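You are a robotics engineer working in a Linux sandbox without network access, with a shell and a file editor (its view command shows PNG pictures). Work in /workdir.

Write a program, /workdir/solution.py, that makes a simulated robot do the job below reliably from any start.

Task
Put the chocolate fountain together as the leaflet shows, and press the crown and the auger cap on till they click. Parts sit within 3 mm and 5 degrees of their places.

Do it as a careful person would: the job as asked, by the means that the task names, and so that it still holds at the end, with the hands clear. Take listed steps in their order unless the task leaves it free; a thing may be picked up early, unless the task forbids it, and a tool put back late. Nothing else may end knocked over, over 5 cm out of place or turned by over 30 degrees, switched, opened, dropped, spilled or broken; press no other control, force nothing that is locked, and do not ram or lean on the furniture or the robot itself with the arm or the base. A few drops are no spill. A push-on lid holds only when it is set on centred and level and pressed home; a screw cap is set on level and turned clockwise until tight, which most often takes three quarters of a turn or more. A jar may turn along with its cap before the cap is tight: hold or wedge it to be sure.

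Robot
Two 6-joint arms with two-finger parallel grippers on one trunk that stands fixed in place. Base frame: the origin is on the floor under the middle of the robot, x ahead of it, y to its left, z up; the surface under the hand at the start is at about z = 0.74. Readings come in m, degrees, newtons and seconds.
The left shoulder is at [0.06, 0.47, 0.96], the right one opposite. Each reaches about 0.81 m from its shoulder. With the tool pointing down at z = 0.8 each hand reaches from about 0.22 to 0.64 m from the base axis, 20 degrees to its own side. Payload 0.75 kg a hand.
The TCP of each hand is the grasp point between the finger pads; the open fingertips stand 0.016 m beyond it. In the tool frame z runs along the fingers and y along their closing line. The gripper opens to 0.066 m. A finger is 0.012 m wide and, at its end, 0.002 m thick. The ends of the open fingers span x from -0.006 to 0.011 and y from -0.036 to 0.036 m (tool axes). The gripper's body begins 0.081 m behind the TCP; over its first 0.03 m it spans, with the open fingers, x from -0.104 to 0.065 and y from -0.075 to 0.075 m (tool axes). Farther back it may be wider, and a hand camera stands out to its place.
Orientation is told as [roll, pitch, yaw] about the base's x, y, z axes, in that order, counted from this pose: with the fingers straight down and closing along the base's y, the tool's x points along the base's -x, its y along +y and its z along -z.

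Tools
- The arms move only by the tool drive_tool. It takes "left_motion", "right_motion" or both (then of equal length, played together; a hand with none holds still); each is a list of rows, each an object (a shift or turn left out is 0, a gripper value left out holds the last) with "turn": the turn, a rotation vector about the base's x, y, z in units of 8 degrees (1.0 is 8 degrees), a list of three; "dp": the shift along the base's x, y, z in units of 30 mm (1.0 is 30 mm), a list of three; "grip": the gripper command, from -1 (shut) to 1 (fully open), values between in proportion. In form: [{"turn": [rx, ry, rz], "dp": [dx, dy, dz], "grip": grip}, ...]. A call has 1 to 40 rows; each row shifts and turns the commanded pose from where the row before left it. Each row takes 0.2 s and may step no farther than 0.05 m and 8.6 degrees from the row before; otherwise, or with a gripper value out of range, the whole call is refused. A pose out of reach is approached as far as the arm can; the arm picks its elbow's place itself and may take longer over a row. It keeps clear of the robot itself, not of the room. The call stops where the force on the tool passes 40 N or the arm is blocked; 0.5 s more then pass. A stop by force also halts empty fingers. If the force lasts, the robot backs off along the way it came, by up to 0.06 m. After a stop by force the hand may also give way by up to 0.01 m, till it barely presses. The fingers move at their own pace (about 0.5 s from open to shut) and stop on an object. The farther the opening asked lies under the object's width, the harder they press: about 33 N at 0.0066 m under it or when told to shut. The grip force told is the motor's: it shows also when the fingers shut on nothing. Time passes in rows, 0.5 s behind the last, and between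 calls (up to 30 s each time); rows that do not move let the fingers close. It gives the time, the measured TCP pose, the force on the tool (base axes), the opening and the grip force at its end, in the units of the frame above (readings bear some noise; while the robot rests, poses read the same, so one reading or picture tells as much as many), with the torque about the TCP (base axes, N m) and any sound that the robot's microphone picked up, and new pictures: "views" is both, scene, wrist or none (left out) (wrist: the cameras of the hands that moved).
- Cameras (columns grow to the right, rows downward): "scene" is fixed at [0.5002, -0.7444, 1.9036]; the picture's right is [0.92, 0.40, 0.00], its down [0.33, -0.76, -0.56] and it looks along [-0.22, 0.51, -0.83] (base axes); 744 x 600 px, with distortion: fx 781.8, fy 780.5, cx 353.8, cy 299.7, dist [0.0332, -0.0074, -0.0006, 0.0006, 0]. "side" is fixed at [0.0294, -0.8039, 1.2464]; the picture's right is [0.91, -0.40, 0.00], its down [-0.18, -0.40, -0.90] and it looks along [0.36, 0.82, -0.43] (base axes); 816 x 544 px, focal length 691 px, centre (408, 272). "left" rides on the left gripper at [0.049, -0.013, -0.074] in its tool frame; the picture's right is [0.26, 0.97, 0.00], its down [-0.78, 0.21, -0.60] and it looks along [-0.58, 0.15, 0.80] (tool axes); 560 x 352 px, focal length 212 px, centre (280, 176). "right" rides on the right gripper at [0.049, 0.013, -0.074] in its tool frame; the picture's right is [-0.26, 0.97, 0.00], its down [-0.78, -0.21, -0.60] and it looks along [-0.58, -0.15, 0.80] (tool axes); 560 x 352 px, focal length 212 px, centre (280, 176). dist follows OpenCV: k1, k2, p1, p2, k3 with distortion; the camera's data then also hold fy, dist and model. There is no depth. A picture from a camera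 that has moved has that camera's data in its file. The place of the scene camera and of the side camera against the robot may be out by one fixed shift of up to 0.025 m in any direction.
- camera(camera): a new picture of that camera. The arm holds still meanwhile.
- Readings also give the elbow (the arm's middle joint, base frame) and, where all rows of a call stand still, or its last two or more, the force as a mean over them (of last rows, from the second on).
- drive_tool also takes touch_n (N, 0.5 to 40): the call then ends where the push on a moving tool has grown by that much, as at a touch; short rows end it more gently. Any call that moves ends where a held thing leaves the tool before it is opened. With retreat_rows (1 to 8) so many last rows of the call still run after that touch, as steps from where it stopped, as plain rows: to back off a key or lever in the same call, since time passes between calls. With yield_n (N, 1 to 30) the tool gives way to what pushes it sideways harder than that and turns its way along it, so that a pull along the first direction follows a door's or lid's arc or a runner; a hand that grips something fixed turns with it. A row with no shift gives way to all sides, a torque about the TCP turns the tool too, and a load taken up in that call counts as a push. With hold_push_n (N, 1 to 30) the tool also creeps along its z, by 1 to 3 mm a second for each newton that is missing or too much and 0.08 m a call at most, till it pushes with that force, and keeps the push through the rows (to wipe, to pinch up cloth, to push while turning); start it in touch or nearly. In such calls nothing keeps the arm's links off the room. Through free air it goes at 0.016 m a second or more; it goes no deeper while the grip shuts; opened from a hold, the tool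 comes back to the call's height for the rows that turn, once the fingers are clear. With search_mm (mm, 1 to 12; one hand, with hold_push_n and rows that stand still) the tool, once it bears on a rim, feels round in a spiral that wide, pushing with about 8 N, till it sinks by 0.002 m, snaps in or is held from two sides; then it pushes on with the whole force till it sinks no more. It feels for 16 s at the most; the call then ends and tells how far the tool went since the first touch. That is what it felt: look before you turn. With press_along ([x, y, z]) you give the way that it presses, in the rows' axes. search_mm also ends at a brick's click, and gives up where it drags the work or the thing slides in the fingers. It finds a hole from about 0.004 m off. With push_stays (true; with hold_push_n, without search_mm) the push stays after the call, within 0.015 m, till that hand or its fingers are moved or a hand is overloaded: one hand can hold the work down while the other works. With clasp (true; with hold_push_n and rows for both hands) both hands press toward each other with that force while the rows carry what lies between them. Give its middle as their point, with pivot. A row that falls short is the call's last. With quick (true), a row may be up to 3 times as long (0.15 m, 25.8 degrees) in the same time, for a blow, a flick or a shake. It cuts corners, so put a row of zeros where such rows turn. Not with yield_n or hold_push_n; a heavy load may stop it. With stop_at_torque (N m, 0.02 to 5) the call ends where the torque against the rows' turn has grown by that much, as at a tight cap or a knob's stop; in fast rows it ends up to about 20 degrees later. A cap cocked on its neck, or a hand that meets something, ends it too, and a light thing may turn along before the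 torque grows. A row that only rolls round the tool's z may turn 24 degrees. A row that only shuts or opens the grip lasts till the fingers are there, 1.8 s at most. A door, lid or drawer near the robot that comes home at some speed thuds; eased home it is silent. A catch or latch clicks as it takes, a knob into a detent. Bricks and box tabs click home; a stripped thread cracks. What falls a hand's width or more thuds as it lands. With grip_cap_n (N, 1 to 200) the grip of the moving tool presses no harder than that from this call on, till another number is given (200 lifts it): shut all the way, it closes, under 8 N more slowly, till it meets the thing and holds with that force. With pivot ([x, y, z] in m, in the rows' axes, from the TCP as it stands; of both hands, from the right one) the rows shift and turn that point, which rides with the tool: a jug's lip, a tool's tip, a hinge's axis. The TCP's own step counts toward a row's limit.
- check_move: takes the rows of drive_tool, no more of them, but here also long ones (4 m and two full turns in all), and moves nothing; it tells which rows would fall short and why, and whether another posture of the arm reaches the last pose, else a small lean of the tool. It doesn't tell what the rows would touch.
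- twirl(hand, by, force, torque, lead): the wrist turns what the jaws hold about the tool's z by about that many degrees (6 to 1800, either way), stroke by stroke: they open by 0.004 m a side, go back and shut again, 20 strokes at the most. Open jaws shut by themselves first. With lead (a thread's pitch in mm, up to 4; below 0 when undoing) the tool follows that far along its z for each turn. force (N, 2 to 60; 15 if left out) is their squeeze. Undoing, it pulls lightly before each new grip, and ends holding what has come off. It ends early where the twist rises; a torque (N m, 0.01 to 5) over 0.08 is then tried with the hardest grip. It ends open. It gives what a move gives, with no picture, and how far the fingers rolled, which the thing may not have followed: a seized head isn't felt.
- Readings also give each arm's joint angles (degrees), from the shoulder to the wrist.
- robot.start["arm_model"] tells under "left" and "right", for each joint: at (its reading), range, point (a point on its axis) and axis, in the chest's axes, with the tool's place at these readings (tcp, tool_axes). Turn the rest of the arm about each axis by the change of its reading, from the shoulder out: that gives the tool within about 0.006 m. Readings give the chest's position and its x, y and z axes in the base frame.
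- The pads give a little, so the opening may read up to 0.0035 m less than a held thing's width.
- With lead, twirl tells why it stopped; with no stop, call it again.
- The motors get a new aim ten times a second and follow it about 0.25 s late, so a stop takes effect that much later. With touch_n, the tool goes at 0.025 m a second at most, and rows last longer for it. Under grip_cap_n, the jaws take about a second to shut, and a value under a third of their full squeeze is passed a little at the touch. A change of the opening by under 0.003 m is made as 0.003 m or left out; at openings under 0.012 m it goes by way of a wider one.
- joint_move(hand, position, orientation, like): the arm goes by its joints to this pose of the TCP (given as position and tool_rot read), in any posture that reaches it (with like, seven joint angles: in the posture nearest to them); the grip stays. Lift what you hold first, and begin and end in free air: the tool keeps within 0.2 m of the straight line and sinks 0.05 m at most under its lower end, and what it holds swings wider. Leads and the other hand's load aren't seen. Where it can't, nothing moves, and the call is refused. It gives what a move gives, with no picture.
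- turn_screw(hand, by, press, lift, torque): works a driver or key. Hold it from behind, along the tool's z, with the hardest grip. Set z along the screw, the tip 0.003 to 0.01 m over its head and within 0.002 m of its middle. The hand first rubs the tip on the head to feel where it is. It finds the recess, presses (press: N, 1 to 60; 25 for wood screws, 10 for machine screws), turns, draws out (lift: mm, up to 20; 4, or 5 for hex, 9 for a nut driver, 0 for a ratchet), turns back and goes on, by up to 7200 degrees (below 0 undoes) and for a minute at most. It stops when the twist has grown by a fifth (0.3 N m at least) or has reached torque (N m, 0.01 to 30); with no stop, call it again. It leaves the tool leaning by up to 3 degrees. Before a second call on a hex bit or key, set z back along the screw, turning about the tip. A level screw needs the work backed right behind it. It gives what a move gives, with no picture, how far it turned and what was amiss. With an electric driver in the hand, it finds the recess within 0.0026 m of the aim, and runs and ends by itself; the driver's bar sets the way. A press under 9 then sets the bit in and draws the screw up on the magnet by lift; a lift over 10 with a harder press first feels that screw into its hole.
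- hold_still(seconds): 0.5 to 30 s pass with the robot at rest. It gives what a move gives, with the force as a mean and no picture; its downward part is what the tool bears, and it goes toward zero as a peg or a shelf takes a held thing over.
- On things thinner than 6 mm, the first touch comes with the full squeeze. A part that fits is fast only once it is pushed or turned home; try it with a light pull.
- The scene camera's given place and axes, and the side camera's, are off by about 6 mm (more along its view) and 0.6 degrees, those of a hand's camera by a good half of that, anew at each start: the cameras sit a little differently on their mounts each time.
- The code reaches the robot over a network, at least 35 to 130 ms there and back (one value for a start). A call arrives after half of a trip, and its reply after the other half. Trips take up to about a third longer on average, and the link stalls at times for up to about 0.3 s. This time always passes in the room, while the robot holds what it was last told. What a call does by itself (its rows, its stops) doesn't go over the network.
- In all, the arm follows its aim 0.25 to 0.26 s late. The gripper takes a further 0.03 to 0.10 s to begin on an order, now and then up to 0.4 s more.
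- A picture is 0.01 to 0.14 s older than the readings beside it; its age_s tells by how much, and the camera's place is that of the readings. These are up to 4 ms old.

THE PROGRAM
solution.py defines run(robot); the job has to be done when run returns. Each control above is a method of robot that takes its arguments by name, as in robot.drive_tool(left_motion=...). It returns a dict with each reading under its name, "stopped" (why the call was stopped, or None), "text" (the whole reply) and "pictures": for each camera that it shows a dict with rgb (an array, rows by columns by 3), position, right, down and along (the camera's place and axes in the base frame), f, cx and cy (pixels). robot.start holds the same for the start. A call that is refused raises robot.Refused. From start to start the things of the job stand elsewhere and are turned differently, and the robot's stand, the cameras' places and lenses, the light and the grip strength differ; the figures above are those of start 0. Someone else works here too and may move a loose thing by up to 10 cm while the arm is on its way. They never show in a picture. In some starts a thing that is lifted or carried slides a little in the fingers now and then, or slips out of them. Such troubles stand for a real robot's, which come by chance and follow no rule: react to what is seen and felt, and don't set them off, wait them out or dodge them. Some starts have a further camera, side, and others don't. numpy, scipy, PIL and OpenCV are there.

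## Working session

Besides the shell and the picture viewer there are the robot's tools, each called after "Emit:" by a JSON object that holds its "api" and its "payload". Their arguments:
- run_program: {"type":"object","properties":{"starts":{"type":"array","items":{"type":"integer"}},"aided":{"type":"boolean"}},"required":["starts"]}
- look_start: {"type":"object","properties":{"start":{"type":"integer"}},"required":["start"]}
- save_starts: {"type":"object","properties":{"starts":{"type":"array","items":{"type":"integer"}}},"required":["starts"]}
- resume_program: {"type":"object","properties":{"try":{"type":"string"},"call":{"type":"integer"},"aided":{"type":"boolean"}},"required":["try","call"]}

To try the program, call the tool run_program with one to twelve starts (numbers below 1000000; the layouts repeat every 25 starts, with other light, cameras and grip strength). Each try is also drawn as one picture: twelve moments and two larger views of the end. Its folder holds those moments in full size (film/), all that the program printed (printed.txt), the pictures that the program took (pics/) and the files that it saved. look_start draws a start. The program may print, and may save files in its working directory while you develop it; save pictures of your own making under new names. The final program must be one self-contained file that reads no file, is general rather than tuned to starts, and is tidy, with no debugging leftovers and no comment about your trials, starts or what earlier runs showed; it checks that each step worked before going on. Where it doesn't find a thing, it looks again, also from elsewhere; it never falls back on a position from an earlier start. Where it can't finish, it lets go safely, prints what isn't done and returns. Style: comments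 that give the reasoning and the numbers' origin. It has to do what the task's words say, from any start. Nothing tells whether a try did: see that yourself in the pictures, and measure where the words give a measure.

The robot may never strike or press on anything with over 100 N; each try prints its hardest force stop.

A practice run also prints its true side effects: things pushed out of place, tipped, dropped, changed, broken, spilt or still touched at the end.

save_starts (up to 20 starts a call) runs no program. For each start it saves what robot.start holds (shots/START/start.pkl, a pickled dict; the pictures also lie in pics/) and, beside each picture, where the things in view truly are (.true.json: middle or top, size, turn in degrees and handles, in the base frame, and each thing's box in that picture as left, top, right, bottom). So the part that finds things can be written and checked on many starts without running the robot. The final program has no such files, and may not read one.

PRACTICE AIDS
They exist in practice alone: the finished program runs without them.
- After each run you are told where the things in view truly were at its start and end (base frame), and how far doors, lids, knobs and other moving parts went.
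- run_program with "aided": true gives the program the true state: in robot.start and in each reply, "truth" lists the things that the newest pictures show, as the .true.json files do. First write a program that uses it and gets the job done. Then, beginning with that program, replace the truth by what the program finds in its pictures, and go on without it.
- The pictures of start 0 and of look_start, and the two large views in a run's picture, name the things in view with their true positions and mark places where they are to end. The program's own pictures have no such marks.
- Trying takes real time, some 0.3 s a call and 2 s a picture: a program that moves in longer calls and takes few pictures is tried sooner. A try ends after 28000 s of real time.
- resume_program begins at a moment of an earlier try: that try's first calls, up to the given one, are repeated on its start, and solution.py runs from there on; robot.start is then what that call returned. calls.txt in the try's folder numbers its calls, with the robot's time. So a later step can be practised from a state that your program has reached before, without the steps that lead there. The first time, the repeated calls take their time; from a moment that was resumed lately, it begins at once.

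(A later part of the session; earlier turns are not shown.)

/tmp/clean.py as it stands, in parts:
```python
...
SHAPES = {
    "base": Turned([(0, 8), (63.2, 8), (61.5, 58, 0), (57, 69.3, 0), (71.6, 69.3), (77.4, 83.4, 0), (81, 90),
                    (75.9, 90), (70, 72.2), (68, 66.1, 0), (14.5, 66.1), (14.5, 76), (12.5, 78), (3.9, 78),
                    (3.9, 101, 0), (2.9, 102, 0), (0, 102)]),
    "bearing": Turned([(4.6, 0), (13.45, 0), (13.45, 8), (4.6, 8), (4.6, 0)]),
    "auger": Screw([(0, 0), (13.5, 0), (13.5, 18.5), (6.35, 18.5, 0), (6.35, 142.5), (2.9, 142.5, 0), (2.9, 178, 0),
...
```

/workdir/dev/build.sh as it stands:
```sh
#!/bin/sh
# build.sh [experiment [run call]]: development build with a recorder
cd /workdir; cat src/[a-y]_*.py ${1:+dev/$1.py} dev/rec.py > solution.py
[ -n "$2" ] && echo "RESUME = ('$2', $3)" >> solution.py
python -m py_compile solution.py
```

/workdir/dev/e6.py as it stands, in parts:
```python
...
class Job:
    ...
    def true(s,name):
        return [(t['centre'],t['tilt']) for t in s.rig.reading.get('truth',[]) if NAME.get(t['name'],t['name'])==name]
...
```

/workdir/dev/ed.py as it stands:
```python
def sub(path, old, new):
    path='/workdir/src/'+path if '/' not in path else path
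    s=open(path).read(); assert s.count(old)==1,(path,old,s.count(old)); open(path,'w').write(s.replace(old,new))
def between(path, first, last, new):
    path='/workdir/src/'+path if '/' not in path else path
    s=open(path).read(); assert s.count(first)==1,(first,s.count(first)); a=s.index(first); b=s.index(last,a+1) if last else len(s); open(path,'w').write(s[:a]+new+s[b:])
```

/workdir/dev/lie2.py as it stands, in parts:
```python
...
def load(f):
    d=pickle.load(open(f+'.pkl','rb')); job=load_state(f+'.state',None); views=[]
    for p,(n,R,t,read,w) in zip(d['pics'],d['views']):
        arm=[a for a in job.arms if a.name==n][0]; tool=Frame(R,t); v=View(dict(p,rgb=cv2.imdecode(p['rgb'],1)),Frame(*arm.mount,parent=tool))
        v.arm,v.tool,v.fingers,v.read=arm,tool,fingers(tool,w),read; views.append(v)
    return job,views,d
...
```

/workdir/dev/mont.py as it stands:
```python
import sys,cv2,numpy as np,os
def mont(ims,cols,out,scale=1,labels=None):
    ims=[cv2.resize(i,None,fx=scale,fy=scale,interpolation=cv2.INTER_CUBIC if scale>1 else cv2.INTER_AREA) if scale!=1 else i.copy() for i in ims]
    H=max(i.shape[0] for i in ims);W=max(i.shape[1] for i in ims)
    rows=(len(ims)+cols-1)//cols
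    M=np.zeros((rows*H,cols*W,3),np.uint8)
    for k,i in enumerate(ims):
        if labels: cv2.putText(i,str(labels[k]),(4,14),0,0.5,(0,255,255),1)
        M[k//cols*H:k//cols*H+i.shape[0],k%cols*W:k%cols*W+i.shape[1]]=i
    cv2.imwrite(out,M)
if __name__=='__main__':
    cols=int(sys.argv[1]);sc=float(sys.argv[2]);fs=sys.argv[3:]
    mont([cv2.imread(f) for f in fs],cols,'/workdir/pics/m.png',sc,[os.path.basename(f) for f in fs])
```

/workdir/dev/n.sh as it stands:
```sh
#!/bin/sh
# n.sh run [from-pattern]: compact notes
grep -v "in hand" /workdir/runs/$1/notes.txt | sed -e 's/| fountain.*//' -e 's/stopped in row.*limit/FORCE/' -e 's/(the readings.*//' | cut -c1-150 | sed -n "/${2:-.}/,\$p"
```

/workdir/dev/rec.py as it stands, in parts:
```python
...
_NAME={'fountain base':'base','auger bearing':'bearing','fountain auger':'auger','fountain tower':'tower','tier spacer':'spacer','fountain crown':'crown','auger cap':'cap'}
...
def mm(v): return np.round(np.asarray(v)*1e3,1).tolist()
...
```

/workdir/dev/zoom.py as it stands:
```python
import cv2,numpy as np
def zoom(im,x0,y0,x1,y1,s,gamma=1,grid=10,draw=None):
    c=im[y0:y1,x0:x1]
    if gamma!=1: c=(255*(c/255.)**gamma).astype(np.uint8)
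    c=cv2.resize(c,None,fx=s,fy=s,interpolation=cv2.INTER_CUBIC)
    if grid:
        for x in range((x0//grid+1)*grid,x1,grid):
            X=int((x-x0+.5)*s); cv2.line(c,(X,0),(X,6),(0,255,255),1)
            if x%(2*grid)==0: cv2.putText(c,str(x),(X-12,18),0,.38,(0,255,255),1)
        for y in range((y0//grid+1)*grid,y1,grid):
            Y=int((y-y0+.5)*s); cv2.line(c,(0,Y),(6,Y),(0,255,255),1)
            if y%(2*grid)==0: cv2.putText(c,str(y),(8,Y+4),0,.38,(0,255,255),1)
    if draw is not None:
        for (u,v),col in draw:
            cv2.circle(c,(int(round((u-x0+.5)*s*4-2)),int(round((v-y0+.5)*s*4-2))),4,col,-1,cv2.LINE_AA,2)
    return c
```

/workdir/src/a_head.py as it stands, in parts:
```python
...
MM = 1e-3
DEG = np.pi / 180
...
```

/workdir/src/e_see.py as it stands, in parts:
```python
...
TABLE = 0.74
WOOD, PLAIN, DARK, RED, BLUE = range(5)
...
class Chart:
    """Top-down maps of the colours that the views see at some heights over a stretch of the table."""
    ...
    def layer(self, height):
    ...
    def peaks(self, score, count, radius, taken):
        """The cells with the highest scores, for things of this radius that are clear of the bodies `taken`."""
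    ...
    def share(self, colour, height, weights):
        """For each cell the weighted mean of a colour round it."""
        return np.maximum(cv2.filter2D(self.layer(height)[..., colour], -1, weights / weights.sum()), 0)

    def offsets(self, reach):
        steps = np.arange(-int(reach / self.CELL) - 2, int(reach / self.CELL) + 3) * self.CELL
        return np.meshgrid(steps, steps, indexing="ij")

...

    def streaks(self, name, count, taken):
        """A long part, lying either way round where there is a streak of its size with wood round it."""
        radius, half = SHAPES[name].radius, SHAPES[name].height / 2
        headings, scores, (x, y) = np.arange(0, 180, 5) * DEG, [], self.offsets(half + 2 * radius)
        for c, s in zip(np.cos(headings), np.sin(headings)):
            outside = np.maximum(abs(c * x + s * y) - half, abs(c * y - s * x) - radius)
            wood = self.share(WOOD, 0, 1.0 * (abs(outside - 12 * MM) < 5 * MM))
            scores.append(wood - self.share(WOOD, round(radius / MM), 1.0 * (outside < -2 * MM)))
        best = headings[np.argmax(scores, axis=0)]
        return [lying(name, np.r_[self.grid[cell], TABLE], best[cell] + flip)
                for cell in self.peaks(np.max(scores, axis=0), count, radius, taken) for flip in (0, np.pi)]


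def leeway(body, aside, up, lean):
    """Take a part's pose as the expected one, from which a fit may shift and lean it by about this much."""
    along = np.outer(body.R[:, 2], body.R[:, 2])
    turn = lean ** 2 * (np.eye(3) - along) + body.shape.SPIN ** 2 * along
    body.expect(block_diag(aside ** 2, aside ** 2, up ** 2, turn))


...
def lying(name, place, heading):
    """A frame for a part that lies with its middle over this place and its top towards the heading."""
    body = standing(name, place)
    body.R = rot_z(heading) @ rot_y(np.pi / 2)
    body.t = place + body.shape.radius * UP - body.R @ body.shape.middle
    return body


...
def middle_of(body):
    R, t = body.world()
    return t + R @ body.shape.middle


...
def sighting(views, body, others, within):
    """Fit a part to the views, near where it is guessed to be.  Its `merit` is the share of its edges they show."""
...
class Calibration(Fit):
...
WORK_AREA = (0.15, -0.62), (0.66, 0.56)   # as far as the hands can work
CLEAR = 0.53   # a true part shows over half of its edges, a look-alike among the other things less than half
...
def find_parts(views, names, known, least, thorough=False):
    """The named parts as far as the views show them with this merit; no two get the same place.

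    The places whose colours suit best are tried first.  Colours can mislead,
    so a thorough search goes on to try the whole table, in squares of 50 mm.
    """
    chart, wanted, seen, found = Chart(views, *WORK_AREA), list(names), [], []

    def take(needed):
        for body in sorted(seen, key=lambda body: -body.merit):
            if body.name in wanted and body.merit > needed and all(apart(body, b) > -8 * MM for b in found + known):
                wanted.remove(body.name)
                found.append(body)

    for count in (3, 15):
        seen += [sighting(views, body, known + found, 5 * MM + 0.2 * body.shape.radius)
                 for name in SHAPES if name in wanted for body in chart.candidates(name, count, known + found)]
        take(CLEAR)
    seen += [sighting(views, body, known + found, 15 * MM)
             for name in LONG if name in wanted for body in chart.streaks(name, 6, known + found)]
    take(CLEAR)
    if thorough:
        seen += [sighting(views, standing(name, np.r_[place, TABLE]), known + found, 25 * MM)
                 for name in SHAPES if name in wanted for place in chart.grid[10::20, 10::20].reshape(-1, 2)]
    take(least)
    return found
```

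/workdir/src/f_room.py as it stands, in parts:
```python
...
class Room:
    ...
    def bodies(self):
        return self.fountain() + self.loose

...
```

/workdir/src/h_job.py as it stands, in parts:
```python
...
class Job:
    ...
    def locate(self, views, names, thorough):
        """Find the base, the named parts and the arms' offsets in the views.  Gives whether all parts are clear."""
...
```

```bash
cd /workdir; cat dev/play.py; ls runs/033_start7 runs/033_start7/film | head -40
```

```text
"""offline replay of the present build against a logged try: play(run, call) -> job, with FITS collected"""
import sys,glob,pickle,json,os
sys.path.insert(0,'/workdir/dev')
os.environ.setdefault('NOTES','/tmp/notes.txt')
exec(compile(open(os.environ.get('SOL','/workdir/solution.py')).read(),'solution.py','exec'))
from zoom import zoom
from mont import mont
np.set_printoptions(suppress=True,linewidth=200)
def bgr(v): return (v.rgb[:,:,::-1]*255).astype(np.uint8)
def overlay(fit,view,s=3,box=None,gamma=.8,bodies=None,pad=12):
    d=[];P=[]
    for m in fit.matches:
        if m['view'] is view and (bodies is None or m['body'] in bodies):
            ok=m['clear']*np.exp(-(m.get('rest',m['offset'])/.8)**2); px=m['pixels'] if 'pixels' in m else view.project(m['points']+fit.farther[view,m['body']]*m['ray'])
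            d+=[(p,(0,255,0) if o>.5 else (0,255,255) if o>.15 else (0,0,255)) for p,o in zip(px,ok)]; P.append(px)
    if box is None:
        if not P: return bgr(view)
        P=np.vstack(P); box=np.r_[np.maximum(P.min(0)-pad,0),np.minimum(P.max(0)+pad,view.size)].astype(int)
    if s>20: s=min(8,s/max(box[2]-box[0],box[3]-box[1]))
    return zoom(bgr(view),*box,s,gamma,0,d)
def unpack(r):
    r=dict(r)
    if r.get('pictures'): r['pictures']={k:dict(p,rgb=cv2.imdecode(p['rgb'],1)) for k,p in r['pictures'].items()}
    return r
class Done(BaseException): pass
def rundir(name): return sorted(glob.glob(f'/workdir/runs/{name}*' if '_' not in name else f'/workdir/runs/{name}'))[-1]
def log(name): return pickle.load(open(rundir(name)+'/log.pkl','rb'))
class Tape:
    Refused=RuntimeError
    def __init__(s,name,call=0,last=1e9):
        s.dir=rundir(name); s.L=log(name); first=min([int(f.split('_')[-1][:-4]) for f in glob.glob(s.dir+'/state_*.pkl')]+[1e9]) if 'RESUME = (' in open(s.dir+'/solution.py').read() else 0
        s.first=first; s.i=call-first; s.start=unpack(s.L[0][2]); s.last=last-first
    def __getattr__(s,n):
        def f(**k):
            if s.i+1>=len(s.L) or s.i>=s.last: raise Done
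            if n!='camera':
                if s.L[s.i+1][0]=='camera': return {'stopped':None,'text':'',**{a:b for l in s.L[max(0,s.i-3):s.i+1] for a,b in l[2].items() if a!='pictures'}}
                s.i+=1; return unpack(s.L[s.i][2])
            r={}
            while True:
                s.i+=1
                if s.i>=len(s.L): raise Done
                r.update(s.L[s.i][2])
                if s.L[s.i][0]=='camera' and s.L[s.i][1]==k: return unpack(r)
        return f
FITS=[]; _init=Fit.__init__
def _hook(self,*a,**k):
    _init(self,*a,**k); FITS.append(self)
    if 'TAPE' in globals(): self.call=TAPE.i+TAPE.first
Fit.__init__=_hook
def play(name,call=0,last=1e9,prep=None):
    global TAPE; TAPE=t=Tape(name,call,last); job=None
    try:
        job=load_state(f'{t.dir}/state_{call}.pkl',t) if call else Job(t)
        if prep: prep(job)
        job.work()
    except (Done,SystemExit): pass
    return job
def show(fits,cols=2,s=760,out='/workdir/pics/m.png',**k):
    mont([overlay(f,v,s,**k) for f in fits for v in f.views],cols,out,1,[f'{getattr(f,"call","")} {getattr(getattr(v,"arm",0),"name","")} {sup(f,None,v)}' for f in fits for v in f.views])
runs/033_start7:
calls.txt
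film
film.png
log.pkl
notes.txt
pics
printed.txt
solution.py
state_174.pkl
state_238.pkl
state_302.pkl
state_338.pkl
state_37.pkl
state_374.pkl
state_438.pkl
state_474.pkl
state_89.pkl

runs/033_start7/film:
00_0s.png
01_24s.png
02_66s.png
03_90s.png
04_113s.png
05_152s.png
06_202s.png
07_301s.png
08_384s.png
09_503s.png
10_701s.png
11_750s.png
```

```bash
cd /workdir; python - <<'E'
import json,glob
for s in (12,23,21,7):
    f=sorted(glob.glob(f'shots/{s}/pics/*scene*.true.json')+glob.glob(f'shots/{s}/*scene*.true.json'))
    print(s,f)
    T=json.load(open(f[0]))
    T=T if isinstance(T,list) else T.get('things',T)
    for t in T: print('   ',t['name'],t.get('centre') or t.get('middle'),t.get('size'),t.get('yaw'))
E
sh dev/n.sh 033_start12 "DROPPED" | grep -v "settle\|down z\|  see" | sed -n 12,32p
```

```text
12 ['shots/12/pics/000_scene.true.json']
    fountain base [0.421, -0.008, 0.791] [0.162, 0.162, 0.102] -98.0
    auger bearing [0.339, -0.218, 0.744] [0.027, 0.027, 0.008] 157.0
    fountain auger [0.465, 0.18, 0.829] [0.027, 0.027, 0.178] -60.0
    fountain tower [0.439, 0.37, 0.824] [0.044, 0.044, 0.168] 10.0
    large tier [0.452, -0.207, 0.755] [0.112, 0.107, 0.03] -81.0
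    tier spacer [0.359, 0.145, 0.746] [0.046, 0.044, 0.012] 50.0
    medium tier [0.322, -0.314, 0.755] [0.092, 0.088, 0.03] -101.0
    tier spacer [0.284, -0.147, 0.746] [0.046, 0.044, 0.012] 86.0
    small tier [0.446, 0.269, 0.755] [0.072, 0.068, 0.03] -78.0
    fountain crown [0.479, -0.355, 0.751] [0.052, 0.05, 0.022] -122.0
    auger cap [0.264, 0.053, 0.75] [0.018, 0.018, 0.02] -14.0
    leaflet [0.642, -0.228, 0.873] [0.42, 0.193, 0.265] -92.0
    leaflet [0.626, 0.215, 0.873] [0.42, 0.193, 0.265] 90.0
23 ['shots/23/pics/000_scene.true.json']
    fountain base [0.415, 0.029, 0.791] [0.162, 0.162, 0.102] -87.0
    auger bearing [0.54, 0.242, 0.744] [0.027, 0.027, 0.008] 41.0
    fountain auger [0.437, 0.161, 0.829] [0.027, 0.027, 0.178] -121.0
    fountain tower [0.498, 0.411, 0.824] [0.044, 0.044, 0.168] -179.0
    large tier [0.509, -0.16, 0.755] [0.112, 0.107, 0.03] -93.0
    tier spacer [0.512, 0.314, 0.746] [0.046, 0.044, 0.012] -45.0
    medium tier [0.357, -0.25, 0.755] [0.092, 0.088, 0.03] -87.0
    tier spacer [0.322, 0.172, 0.746] [0.046, 0.044, 0.012] -2.0
    small tier [0.381, 0.309, 0.755] [0.072, 0.068, 0.03] 140.0
    fountain crown [0.535, -0.28, 0.751] [0.052, 0.05, 0.022] -82.0
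    auger cap [0.316, -0.151, 0.75] [0.018, 0.018, 0.02] 97.0
    leaflet [0.676, 0.265, 0.873] [0.42, 0.193, 0.265] 90.0
    leaflet [0.703, -0.185, 0.873] [0.42, 0.193, 0.265] -85.0
    carousel post [0.564, -0.451, 0.819] [0.017, 0.017, 0.148] -90.0
21 ['shots/21/pics/000_scene.true.json']
    fountain base [0.517, 0.024, 0.791] [0.162, 0.162, 0.102] -86.0
    auger bearing [0.366, 0.023, 0.744] [0.027, 0.027, 0.008] -10.0
    fountain auger [0.536, 0.151, 0.829] [0.027, 0.027, 0.178] -124.0
    fountain tower [0.566, 0.301, 0.824] [0.044, 0.044, 0.168] 102.0
    large tier [0.545, -0.163, 0.755] [0.112, 0.107, 0.03] -90.0
    tier spacer [0.409, 0.177, 0.746] [0.046, 0.044, 0.012] 154.0
    medium tier [0.412, -0.311, 0.755] [0.092, 0.088, 0.03] 89.0
    tier spacer [0.391, -0.185, 0.746] [0.046, 0.044, 0.012] 131.0
    small tier [0.486, 0.332, 0.755] [0.072, 0.068, 0.03] -83.0
    fountain crown [0.533, -0.313, 0.751] [0.052, 0.05, 0.022] -34.0
    auger cap [0.366, 0.066, 0.75] [0.018, 0.018, 0.02] -11.0
7 ['shots/7/pics/000_scene.true.json']
    fountain base [0.43, 0.03, 0.791] [0.162, 0.162, 0.102] -88.0
    auger bearing [0.337, 0.331, 0.744] [0.027, 0.027, 0.008] -35.0
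    fountain auger [0.413, 0.214, 0.829] [0.027, 0.027, 0.178] -95.0
    fountain tower [0.407, 0.306, 0.824] [0.044, 0.044, 0.168] 100.0
    large tier [0.462, -0.137, 0.755] [0.112, 0.107, 0.03] -94.0
    tier spacer [0.312, 0.167, 0.746] [0.046, 0.044, 0.012] 88.0
    medium tier [0.359, -0.273, 0.755] [0.092, 0.088, 0.03] 154.0
    tier spacer [0.282, -0.101, 0.746] [0.046, 0.044, 0.012] -163.0
    small tier [0.453, 0.422, 0.755] [0.072, 0.068, 0.03] 122.0
    fountain crown [0.376, -0.379, 0.751] [0.052, 0.05, 0.022] 78.0
    auger cap [0.273, 0.107, 0.75] [0.018, 0.018, 0.02] 106.0
    leaflet [0.626, 0.265, 0.873] [0.42, 0.193, 0.265] 90.0
    leaflet [0.657, -0.196, 0.873] [0.42, 0.193, 0.265] -91.0
== [call 144] t=201 tower
  pick tower left 110.0 [45.0, 0.0, 0.0] room 27.5 at [444.2, 368.9, 740.0] 
  hover moved [-0.6, 1.1, 1.8] 0 deg merit 0.83 True
    lowering gap 9.0 [45.0, 0.0, 0.0]
  !! drive_tool None thud, thud
  !! drive_tool None thud
  DROPPED 2 0.0 [([0.541, 0.267, 0.021], 92, -146.0)]
  TROUBLE test drop 0.57/95
-- recover [call 167]
  locate False 14 views 0.63/4453 base [425.1, -11.2, 740.0] [('cap', 0.74), ('tow', 0.44)] offsets [[0.3, -0.2, -0.1, -1.3, -1.4, -2.4], [0.4, -0.1, 
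  locate False 26 views 0.63/7713 base [424.3, -11.7, 740.1] [('cap', 0.76), ('tow', 0.44)] offsets [[0.3, -0.2, -0.1, -1.4, -1.5, -2.4], [0.5, -0.1, 
== [call 233] t=316 tower
  pick tower right 75.6 [-35.0, -0.0, 32.0] room 27.2 at [231.1, -624.3, 759.6] LIES
  !! drive_tool FORCE at 40 N 
  TROUBLE the right arm was stopped (FORCE at 40 N 
-- recover [call 234]
  locate False 14 views 0.64/4388 base [424.8, -10.7, 740.1] [('cap', 0.74), ('tow', 0.44)] offsets [[0.3, -0.3, -0.1, -1.3, -1.4, -2.5], [0.5, -0.2, 
  locate False 26 views 0.63/7699 base [424.6, -10.9, 740.2] [('cap', 0.77), ('tow', 0.44)] offsets [[0.3, -0.3, -0.1, -1.3, -1.5, -2.4], [0.5, -0.2, 
== [call 300] t=430 tower
  pick tower right 100.8 [-47.0, 21.0, 44.0] room 12.4 at [231.1, -624.3, 759.6] LIES
  !! drive_tool FORCE at 40 N 
```

View /workdir/runs/033_start12/film.png

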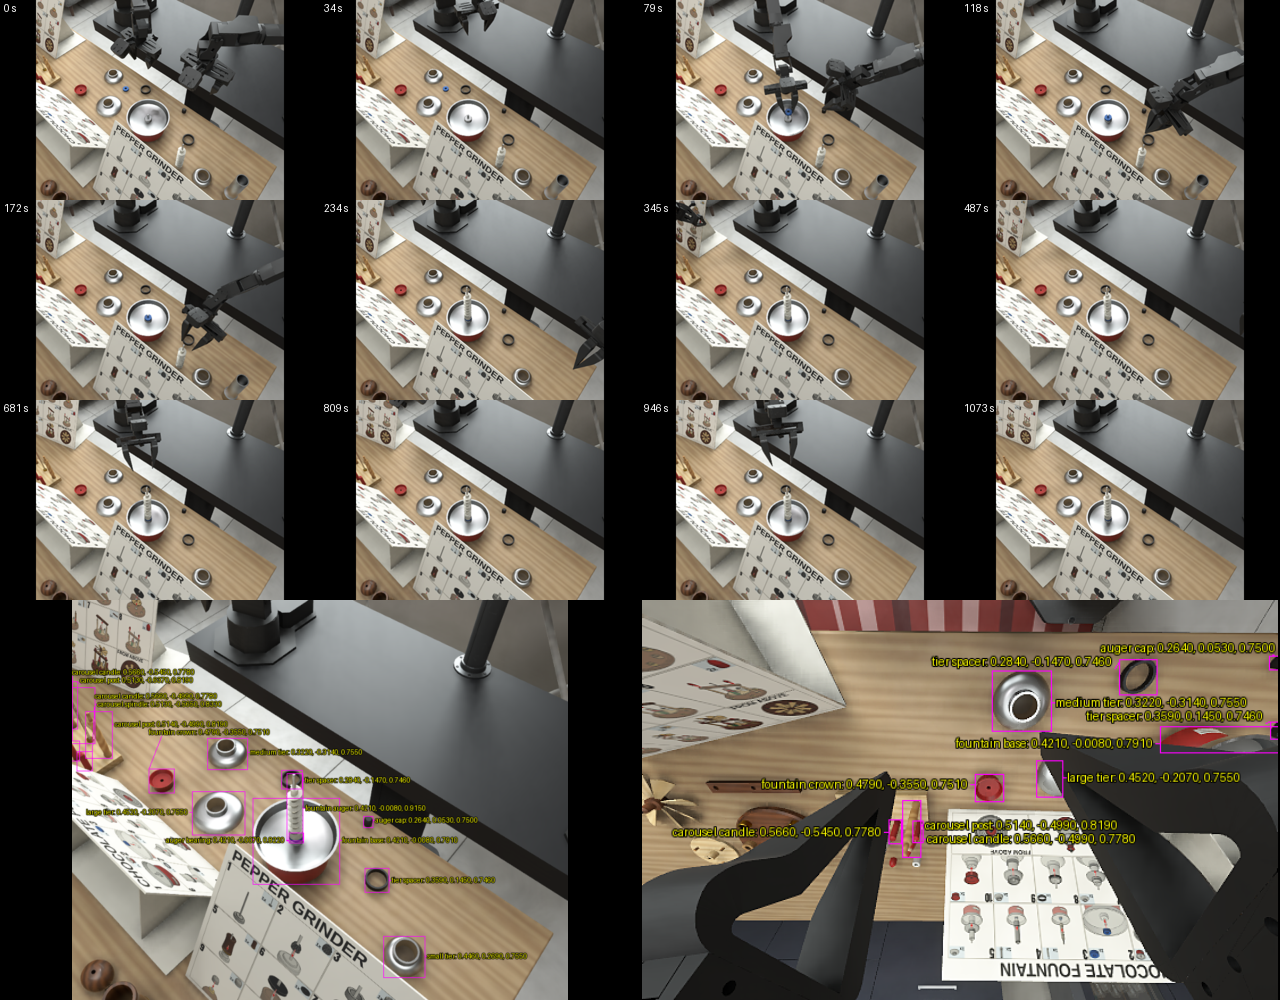

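```bash
cd /workdir; python - <<'E'
import json,glob,numpy as np
P={'fountain base','auger bearing','fountain auger','fountain tower','large tier','medium tier','small tier','tier spacer','fountain crown','auger cap'}
for s in range(25):
    seen={}
    for f in glob.glob(f'shots/{s}/pics/*.true.json'):
        T=json.load(open(f)); T=T if isinstance(T,list) else T.get('things',T)
        for t in T: seen[(t['name'],tuple(t['centre']))]=t
    parts=[t for t in seen.values() if t['name'] in P]
    ys=[t['centre'][1] for t in parts]
    L=[(t['centre'][:2],t['yaw']) for t in seen.values() if t['name']=='leaflet' and (abs(t['centre'][1])>0.4 or t['centre'][0]<0.55)]
    O=[t for t in seen.values() if t['name'] not in P and t['name']!='leaflet']
    near=sorted([(round(abs(t['centre'][1]),2),t['centre'][:2],t['name']) for t in O if t['centre'][0]<0.56])[:2]
    print(s,'parts y %.2f %.2f'%(min(ys),max(ys)),L,near)
E
```

```text
0 parts y -0.36 0.34 [] []
1 parts y -0.43 0.28 [] []
2 parts y -0.41 0.38 [] [(0.5, [0.464, -0.501], 'carousel post'), (0.5, [0.516, -0.501], 'carousel candle')]
3 parts y -0.35 0.34 [] []
4 parts y -0.34 0.36 [] []
5 parts y -0.52 0.24 [] [(0.65, [0.464, -0.651], 'carousel post')]
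6 parts y -0.46 0.30 [] []
7 parts y -0.38 0.42 [] []
8 parts y -0.33 0.42 [] [(0.45, [0.514, -0.451], 'carousel post')]
9 parts y -0.45 0.30 [] [(0.6, [0.464, -0.601], 'carousel post'), (0.6, [0.516, -0.601], 'carousel candle')]
10 parts y -0.37 0.42 [] [(0.45, [0.514, -0.451], 'carousel post')]
11 parts y -0.36 0.36 [] []
12 parts y -0.35 0.37 [] []
13 parts y -0.38 0.33 [] [(0.5, [0.464, -0.501], 'carousel post'), (0.5, [0.516, -0.501], 'carousel candle')]
14 parts y -0.31 0.40 [] [(0.45, [0.514, -0.451], 'carousel post')]
15 parts y -0.48 0.20 [] [(0.6, [0.514, -0.601], 'carousel post'), (0.67, [0.514, -0.67], 'carousel spindle')]
16 parts y -0.37 0.41 [] []
17 parts y -0.33 0.38 [] []
18 parts y -0.47 0.34 [] []
19 parts y -0.41 0.36 [] [(0.5, [0.464, -0.501], 'carousel post'), (0.5, [0.516, -0.501], 'carousel candle')]
20 parts y -0.32 0.33 [] [(0.5, [0.464, -0.501], 'carousel post'), (0.5, [0.516, -0.501], 'carousel candle')]
21 parts y -0.31 0.33 [] []
22 parts y -0.37 0.31 [] []
23 parts y -0.28 0.41 [] []
24 parts y -0.44 0.33 [] [(0.55, [0.464, -0.551], 'carousel post')]
```

```bash
cd /workdir; cat > dev/lie3.py <<'E'
import sys,os
sys.argv,files=sys.argv[:1],sys.argv[1:]
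src=open('/workdir/dev/lie2.py').read().split("if __name__")[0]; exec(src)
ALL=["bearing","auger","tower","large tier","spacer","medium tier","spacer","small tier","crown","cap"]
ims=[]
for f in files:
    job,views,d=load('/tmp/lie/'+f); name=_NAME[d['truth']['name']]
    names=[n for n in ALL[len(job.room.mounted):] if n!=name]
    job.room.out[:]=0; job.room.back[:]=0; job.room.loose=[]
    LONG=()
    job.locate(views,names,thorough=False); room=job.room
    known=room.bodies(); chart=Chart(views,*WORK_AREA); T=d['truth']
    radius,half=SHAPES[name].radius,SHAPES[name].height/2
    headings,(x,y)=np.arange(0,180,5)*DEG,chart.offsets(half+2*radius)
    print('##',f,T['centre'],T['yaw'],len(room.loose),'of',len(names),'out',mm(room.out),'back',mm(room.back))
    for mode in ('ring','flanks'):
        scores=[]
        for c,s in zip(np.cos(headings),np.sin(headings)):
            along,aside=abs(c*x+s*y)-half,c*y-s*x; outside=np.maximum(along,abs(aside)-radius)
            ring=abs(outside-12*MM)<5*MM
            wood=chart.share(WOOD,0,1.0*ring) if mode=='ring' else np.minimum(*[chart.share(WOOD,0,1.0*(ring&(sd*aside>0))) for sd in (-1,1)])
            scores.append(wood-chart.share(WOOD,round(radius/MM),1.0*(outside<-2*MM)))
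        best=headings[np.argmax(scores,axis=0)]; S=np.max(scores,axis=0)
        for cell in chart.peaks(S,4,radius+15*MM,known):
            p=chart.grid[cell]; txt=''
            if mode=='flanks':
              for flip in (0,np.pi):
                b=sighting(views,lying(name,np.r_[p,TABLE],best[cell]+flip),known,12*MM); txt+=' | %.2f off %s'%(b.merit,mm(middle_of(b)[:2]-T['centre'][:2]))
            print('  ',mode,mm(p),round(best[cell]/DEG),'%.2f'%S[cell],'TRUE' if np.linalg.norm(p-T['centre'][:2])<.03 else '    ',txt)
    ims.append((np.dstack([chart.layer(round(radius/MM))[...,WOOD]]*3)*255).astype(np.uint8)[::-1,::-1])
mont(ims,2,'/workdir/pics/l_all.png',1,files)
E
sh dev/build.sh; python dev/lie3.py 033_start21_0 033_start21_1 033_start23_0 033_start8_0 033_start7_0 033_start12_0 033_start1_0 2>&1 | tail -70
```

```text
## 033_start21_0 [0.497, 0.189, 0.761] 150.0 7 of 7 out [317.3, 329.1] back [623.9, 616.5]
   ring [657.5, -350.0] 90 0.98      
   ring [657.5, -295.0] 90 0.97      
   ring [657.5, -245.0] 90 0.95      
   ring [650.0, 335.0] 90 0.89      
   flanks [657.5, -347.5] 90 0.98       | 0.35 off [161.3, -540.5] | 0.36 off [165.1, -542.1]
   flanks [657.5, -295.0] 90 0.96       | 0.33 off [165.4, -480.0] | 0.31 off [163.4, -481.6]
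   flanks [657.5, -245.0] 90 0.94       | 0.32 off [166.6, -441.5] | 0.32 off [162.2, -444.2]
   flanks [657.5, 335.0] 90 0.89       | 0.27 off [151.0, 149.0] | 0.30 off [149.5, 148.2]
## 033_start21_1 [0.497, 0.189, 0.761] 150.0 7 of 7 out [316.7, 329.2] back [623.5, 616.2]
   ring [657.5, -350.0] 90 0.98      
   ring [657.5, -275.0] 90 0.96      
   ring [657.5, -225.0] 90 0.93      
   ring [652.5, 332.5] 90 0.88      
   flanks [657.5, -347.5] 90 0.98       | 0.33 off [164.2, -539.5] | 0.38 off [164.7, -540.5]
   flanks [657.5, -275.0] 90 0.96       | 0.33 off [165.6, -477.8] | 0.31 off [165.3, -477.4]
   flanks [657.5, -225.0] 90 0.93       | 0.28 off [167.2, -416.0] | 0.32 off [165.3, -419.0]
   flanks [657.5, 332.5] 90 0.88       | 0.27 off [151.2, 148.3] | 0.32 off [150.7, 146.7]
## 033_start23_0 [0.476, 0.269, 0.761] -42.0 6 of 7 out [286.6, 299.0] back [579.5, 506.8]
   ring [487.5, 265.0] 45 0.58 TRUE 
   ring [657.5, 440.0] 0 0.55      
   ring [367.5, -580.0] 0 0.55      
   ring [305.0, -620.0] 90 0.54      
   flanks [490.0, 265.0] 40 0.50 TRUE  | 0.26 off [3.6, 6.3] | 0.38 off [-0.3, -1.0]
   flanks [655.0, -220.0] 155 0.48       | 0.20 off [186.4, -491.1] | 0.16 off [175.8, -490.6]
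   flanks [652.5, -297.5] 140 0.43       | 0.28 off [163.9, -578.0] | 0.19 off [188.6, -554.4]
   flanks [655.0, -347.5] 140 0.42       | 0.21 off [175.9, -609.1] | 0.21 off [168.1, -608.3]
## 033_start8_0 [0.345, 0.294, 0.761] 0.0 7 of 7 out [323.5, 419.1] back [541.1, 528.8]
   ring [345.0, 297.5] 90 0.85 TRUE 
   ring [657.5, -365.0] 0 0.59      
   ring [272.5, -620.0] 90 0.59      
   ring [345.0, 347.5] 90 0.58      
   flanks [345.0, 297.5] 90 0.84 TRUE  | 0.35 off [-12.3, 2.5] | 0.43 off [-12.6, 3.2]
   flanks [347.5, 347.5] 90 0.56       | 0.24 off [-11.1, 39.8] | 0.33 off [-11.0, 43.0]
   flanks [345.0, 247.5] 90 0.55       | 0.29 off [-12.2, -34.2] | 0.28 off [-13.7, -34.2]
   flanks [150.0, 560.0] 90 0.44       | 0.26 off [-192.2, 278.5] | 0.19 off [-191.4, 255.5]
## 033_start7_0 [0.459, 0.306, 0.754] -31.0 8 of 8 out [373.9, 429.1] back [535.1, 521.1]
   ring [337.5, -565.0] 0 0.59      
   ring [572.5, -312.5] 95 0.53      
   ring [262.5, -617.5] 90 0.52      
   ring [657.5, -387.5] 0 0.51      
   flanks [452.5, 310.0] 60 0.44 TRUE  | 0.69 off [-4.2, 6.4] | 0.47 off [-5.0, 4.3]
   flanks [657.5, -595.0] 35 0.38       | 0.34 off [207.3, -896.8] | 0.31 off [186.5, -896.5]
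   flanks [610.0, -457.5] 175 0.37       | 0.28 off [145.1, -765.8] | 0.27 off [152.6, -763.2]
   flanks [307.5, -620.0] 55 0.35       | 0.10 off [-140.4, -918.3] | 0.11 off [-145.4, -939.7]
## 033_start12_0 [0.541, 0.267, 0.021] -146.0 7 of 7 out [358.2, 267.4] back [530.1, 518.7]
   ring [335.0, -620.0] 0 0.90      
   ring [385.0, -620.0] 0 0.65      
   ring [285.0, -620.0] 0 0.56      
   ring [565.0, -360.0] 90 0.53      
   flanks [335.0, -620.0] 0 0.91       | 0.37 off [-215.2, -891.5] | 0.26 off [-215.0, -894.0]
   flanks [385.0, -620.0] 0 0.66       | 0.26 off [-163.8, -892.1] | 0.33 off [-161.7, -892.8]
   flanks [285.0, -620.0] 0 0.56       | 0.34 off [-256.4, -892.1] | 0.21 off [-244.2, -892.4]
   flanks [227.5, -620.0] 0 0.40       | 0.25 off [-317.9, -890.8] | 0.19 off [-307.5, -898.5]
## 033_start1_0 [0.452, -0.074, 0.027] 158.0 7 of 7 out [438.8, 276.2] back [567.1, 552.9]
   ring [657.5, 342.5] 0 0.62      
   ring [590.0, 282.5] 90 0.54      
   ring [657.5, -492.5] 0 0.53      
   ring [585.0, -425.0] 90 0.50      
   flanks [655.0, 327.5] 5 0.44       | 0.19 off [217.4, 391.0] | 0.21 off [213.0, 388.2]
   flanks [655.0, 210.0] 5 0.43       | 0.06 off [215.5, 294.8] | 0.12 off [208.0, 278.6]
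   flanks [655.0, 160.0] 175 0.41       | 0.13 off [208.1, 237.4] | 0.07 off [216.0, 230.4]
   flanks [655.0, 260.0] 175 0.41       | 0.17 off [212.1, 332.9] | 0.16 off [217.1, 334.2]
```

```bash
cd /workdir; python - <<'E'
import pickle,glob,re,numpy as np
done={}
for f in sorted(glob.glob('runs/0[23][0-9]_start*/log.pkl'),reverse=True):
    s=int(re.search(r'start(\d+)',f).group(1))%25
    if s in done or '033_' in f: continue
    try: L=pickle.load(open(f,'rb'))
    except Exception as e: continue
    seen={}
    for l in L[:70]:
        for t in l[2].get('truth',[]):
            if t['name']=='leaflet' and abs(t['centre'][1])>0.45 or (t['centre'][0]<0.45 and abs(t['centre'][1])>0.53): seen[t['name'],round(t['centre'][1],2)]=t
    if any(l[2].get('truth') for l in L[:3]):
        done[s]=[(t['name'],t['centre'][:2],t['size'][:2],t['yaw']) for t in seen.values()]
for s in sorted(done): print(s,done[s][:3])
E
```

```text
0 []
1 []
2 []
3 []
4 [('leaflet', [0.386, -0.77], [0.42, 0.193], 90.0)]
5 []
6 []
7 []
8 []
9 []
10 []
11 [('leaflet', [0.386, -0.77], [0.42, 0.193], 90.0)]
12 []
13 []
14 []
15 []
16 [('leaflet', [0.386, -0.77], [0.42, 0.193], 90.0)]
17 []
18 []
19 []
20 []
21 []
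22 []
23 [('leaflet', [0.386, -0.77], [0.42, 0.193], 90.0)]
24 []
```

```bash
cd /workdir; cat dev/plan4.py; cp -r src /tmp/src_before; PYTHONPATH=dev python - <<'E'
from ed import *
between('e_see.py','    def streaks(self','\n\ndef leeway','''    def streaks(self, name, count, taken):
        """A long part, lying either way round where there is a streak of its size with wood on both sides."""
        radius, half = SHAPES[name].radius, SHAPES[name].height / 2
        headings, scores, (x, y) = np.arange(0, 180, 5) * DEG, [], self.offsets(half + 2 * radius)
        for c, s in zip(np.cos(headings), np.sin(headings)):
            aside = c * y - s * x
            outside = np.maximum(abs(c * x + s * y) - half, abs(aside) - radius)
            flanks = [self.share(WOOD, 0, 1.0 * (abs(outside - 12 * MM) < 5 * MM) * (k * aside > 0)) for k in (-1, 1)]
            scores.append(np.minimum(*flanks) - self.share(WOOD, round(radius / MM), 1.0 * (outside < -2 * MM)))
        # Shadows and the neighbours' mirror images make for up to 0.2.
        best, score = headings[np.argmax(scores, axis=0)], np.max(scores, axis=0) - 0.2
        return [lying(name, np.r_[self.grid[cell], TABLE], best[cell] + flip)
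                for cell in self.peaks(score, count, radius, taken) for flip in (0, np.pi)]
''')
sub('e_see.py','''    seen += [sighting(views, body, known + found, 15 * MM)
             for name in LONG if name in wanted for body in chart.streaks(name, 6, known + found)]
    take(CLEAR)
''','')
E
sed -n '/def peaks/,/return cells/p' src/e_see.py
```

```text
import sys,os,glob
sys.path.insert(0,'/workdir/dev')
src=os.environ.get('SRC','/workdir/src')
for f in sorted(glob.glob(src+'/[a-y]_*.py')): exec(compile(open(f).read(),f,'exec'))
import time,json
_NAME={'fountain base':'base','auger bearing':'bearing','fountain auger':'auger','fountain tower':'tower','tier spacer':'spacer','fountain crown':'crown','auger cap':'cap'}
def true_parts(s):
    th={}
    for p in glob.glob(f'/workdir/shots/{s}/pics/*.true.json'):
        for t in json.load(open(p))['things']:
            n=_NAME.get(t['name'],t['name'])
            if n in SHAPES: th[(n,tuple(t['centre'][:2]))]=1
    return sorted(th)
class A:
    line=Arm.line; around=Arm.around
    def __init__(s,n): s.name=n; s.shoulder=SHOULDER*[1,-SIDE[n],1]
arms=[A('left'),A('right')]
def tag(g): return '%s%d/%d'%(g.arm.name[0],round(g.attitude[0]/DEG),round(g.attitude[2]/DEG))
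def setup(n):
    B=[standing(nm,np.r_[c,TABLE]) for nm,c in true_parts(n)]
    room=Room(); room.base=[b for b in B if b.name=='base'][0]; B.remove(room.base); room.loose=B; room.widen(B)
    return room
def bare(room): room.bare=[np.r_[x,y,TABLE] for x in np.arange(.15,.66,.02) for y in np.arange(-.62,.56,.02) if all(apart(standing('cap',np.r_[x,y,TABLE]),b)>.021 for b in room.bodies())]
def routes(room,g,step):
    arm=g.arm; park=(arm.around(15,.22,1.07),LEVEL)
    p,c1=room.route(arm,park,(g.hover(),g.attitude),PAD,open_for(step.name))
    room.loose.remove(g.body); R,t,_=forward(arm.shoulder,backward(arm.shoulder,g.place(),g.attitude,PAD)[0]); held=Frame(R.T@g.body.R,R.T@(g.body.t-t),shape=g.body.shape)
    if 'lies' in globals() and lies(g.body):
        lv=np.array(upright(held.R[:,2])); top=arm.around(55,easy_reach(lv),1.04+g.height)
        p,c2=room.route(arm,(g.place()+.04*UP,g.attitude),(top,lv),PAD,HOLDS[step.name].width*MM,held)
        p,c3=room.route(arm,(top-g.height*UP,lv),(room.base.t+(step.over+12)*MM*UP,lv),held.t,HOLDS[step.name].width*MM,held)
        return c1,c2,c3
    p,c2=room.route(arm,(g.body.t+.04*UP,g.attitude),(room.base.t+(step.over+12)*MM*UP,np.array(upright(held.R[:,2]))),held.t,HOLDS[step.name].width*MM,held)
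    return c1,c2
if __name__=='__main__':
  for n in map(int,sys.argv[1:]) if sys.argv[1:] else range(25):
    room=setup(n); out=[]; t0=time.time(); bare(room)
    for step in STEPS:
        if not room.count(step.name): out.append('?'); continue
        g=grasp_for(room,arms,step)
        if gap_of(g)<ENOUGH:
            t1=time.time(); w=way_out(room,arms,step,max(LEAST,gap_of(g)+2*MM))
            out.append('[%s %.0f'%(step.name,gap_of(g)*1e3)+(' move %s %s %s by %s'%(w[0].body.name,tag(w[0]),tag(w[1]),((w[1].body.t-w[0].body.t)[:2]*1e3).round()) if w else '')+']')
            if w: w[0].body.t=w[1].body.t; g=grasp_for(room,arms,step)
        if not g: out.append('FAIL'); break
        c1,c2=routes(room,g,step)
        out.append(tag(g)+('' if g.clearance>=AMPLE else '*%.0f'%(g.clearance*1e3))+('' if min(c1,c2)>.015 else '(route %.0f %.0f)'%(c1*1e3,c2*1e3)))
        room.mounted.append(Frame(t=step.seat*MM*UP,parent=room.base,shape=SHAPES[step.name]))
    print(n,' '.join(out),flush=True); print(n,'%.0fs'%(time.time()-t0),file=sys.stderr,end=' ')
    def peaks(self, score, count, radius, taken):
        """The cells with the highest scores, for things of this radius that are clear of the bodies `taken`."""
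        for body in taken:
            score = score * (np.linalg.norm(self.grid - middle_of(body)[:2], axis=-1) > body.shape.radius + radius / 2)
        cells = []
        while len(cells) < count and score.max() > 0.1:
            cells.append(np.unravel_index(score.argmax(), score.shape))
            score = score * (np.linalg.norm(self.grid - self.grid[cells[-1]], axis=-1) > 1.2 * radius + 5 * MM)
        return cells
```

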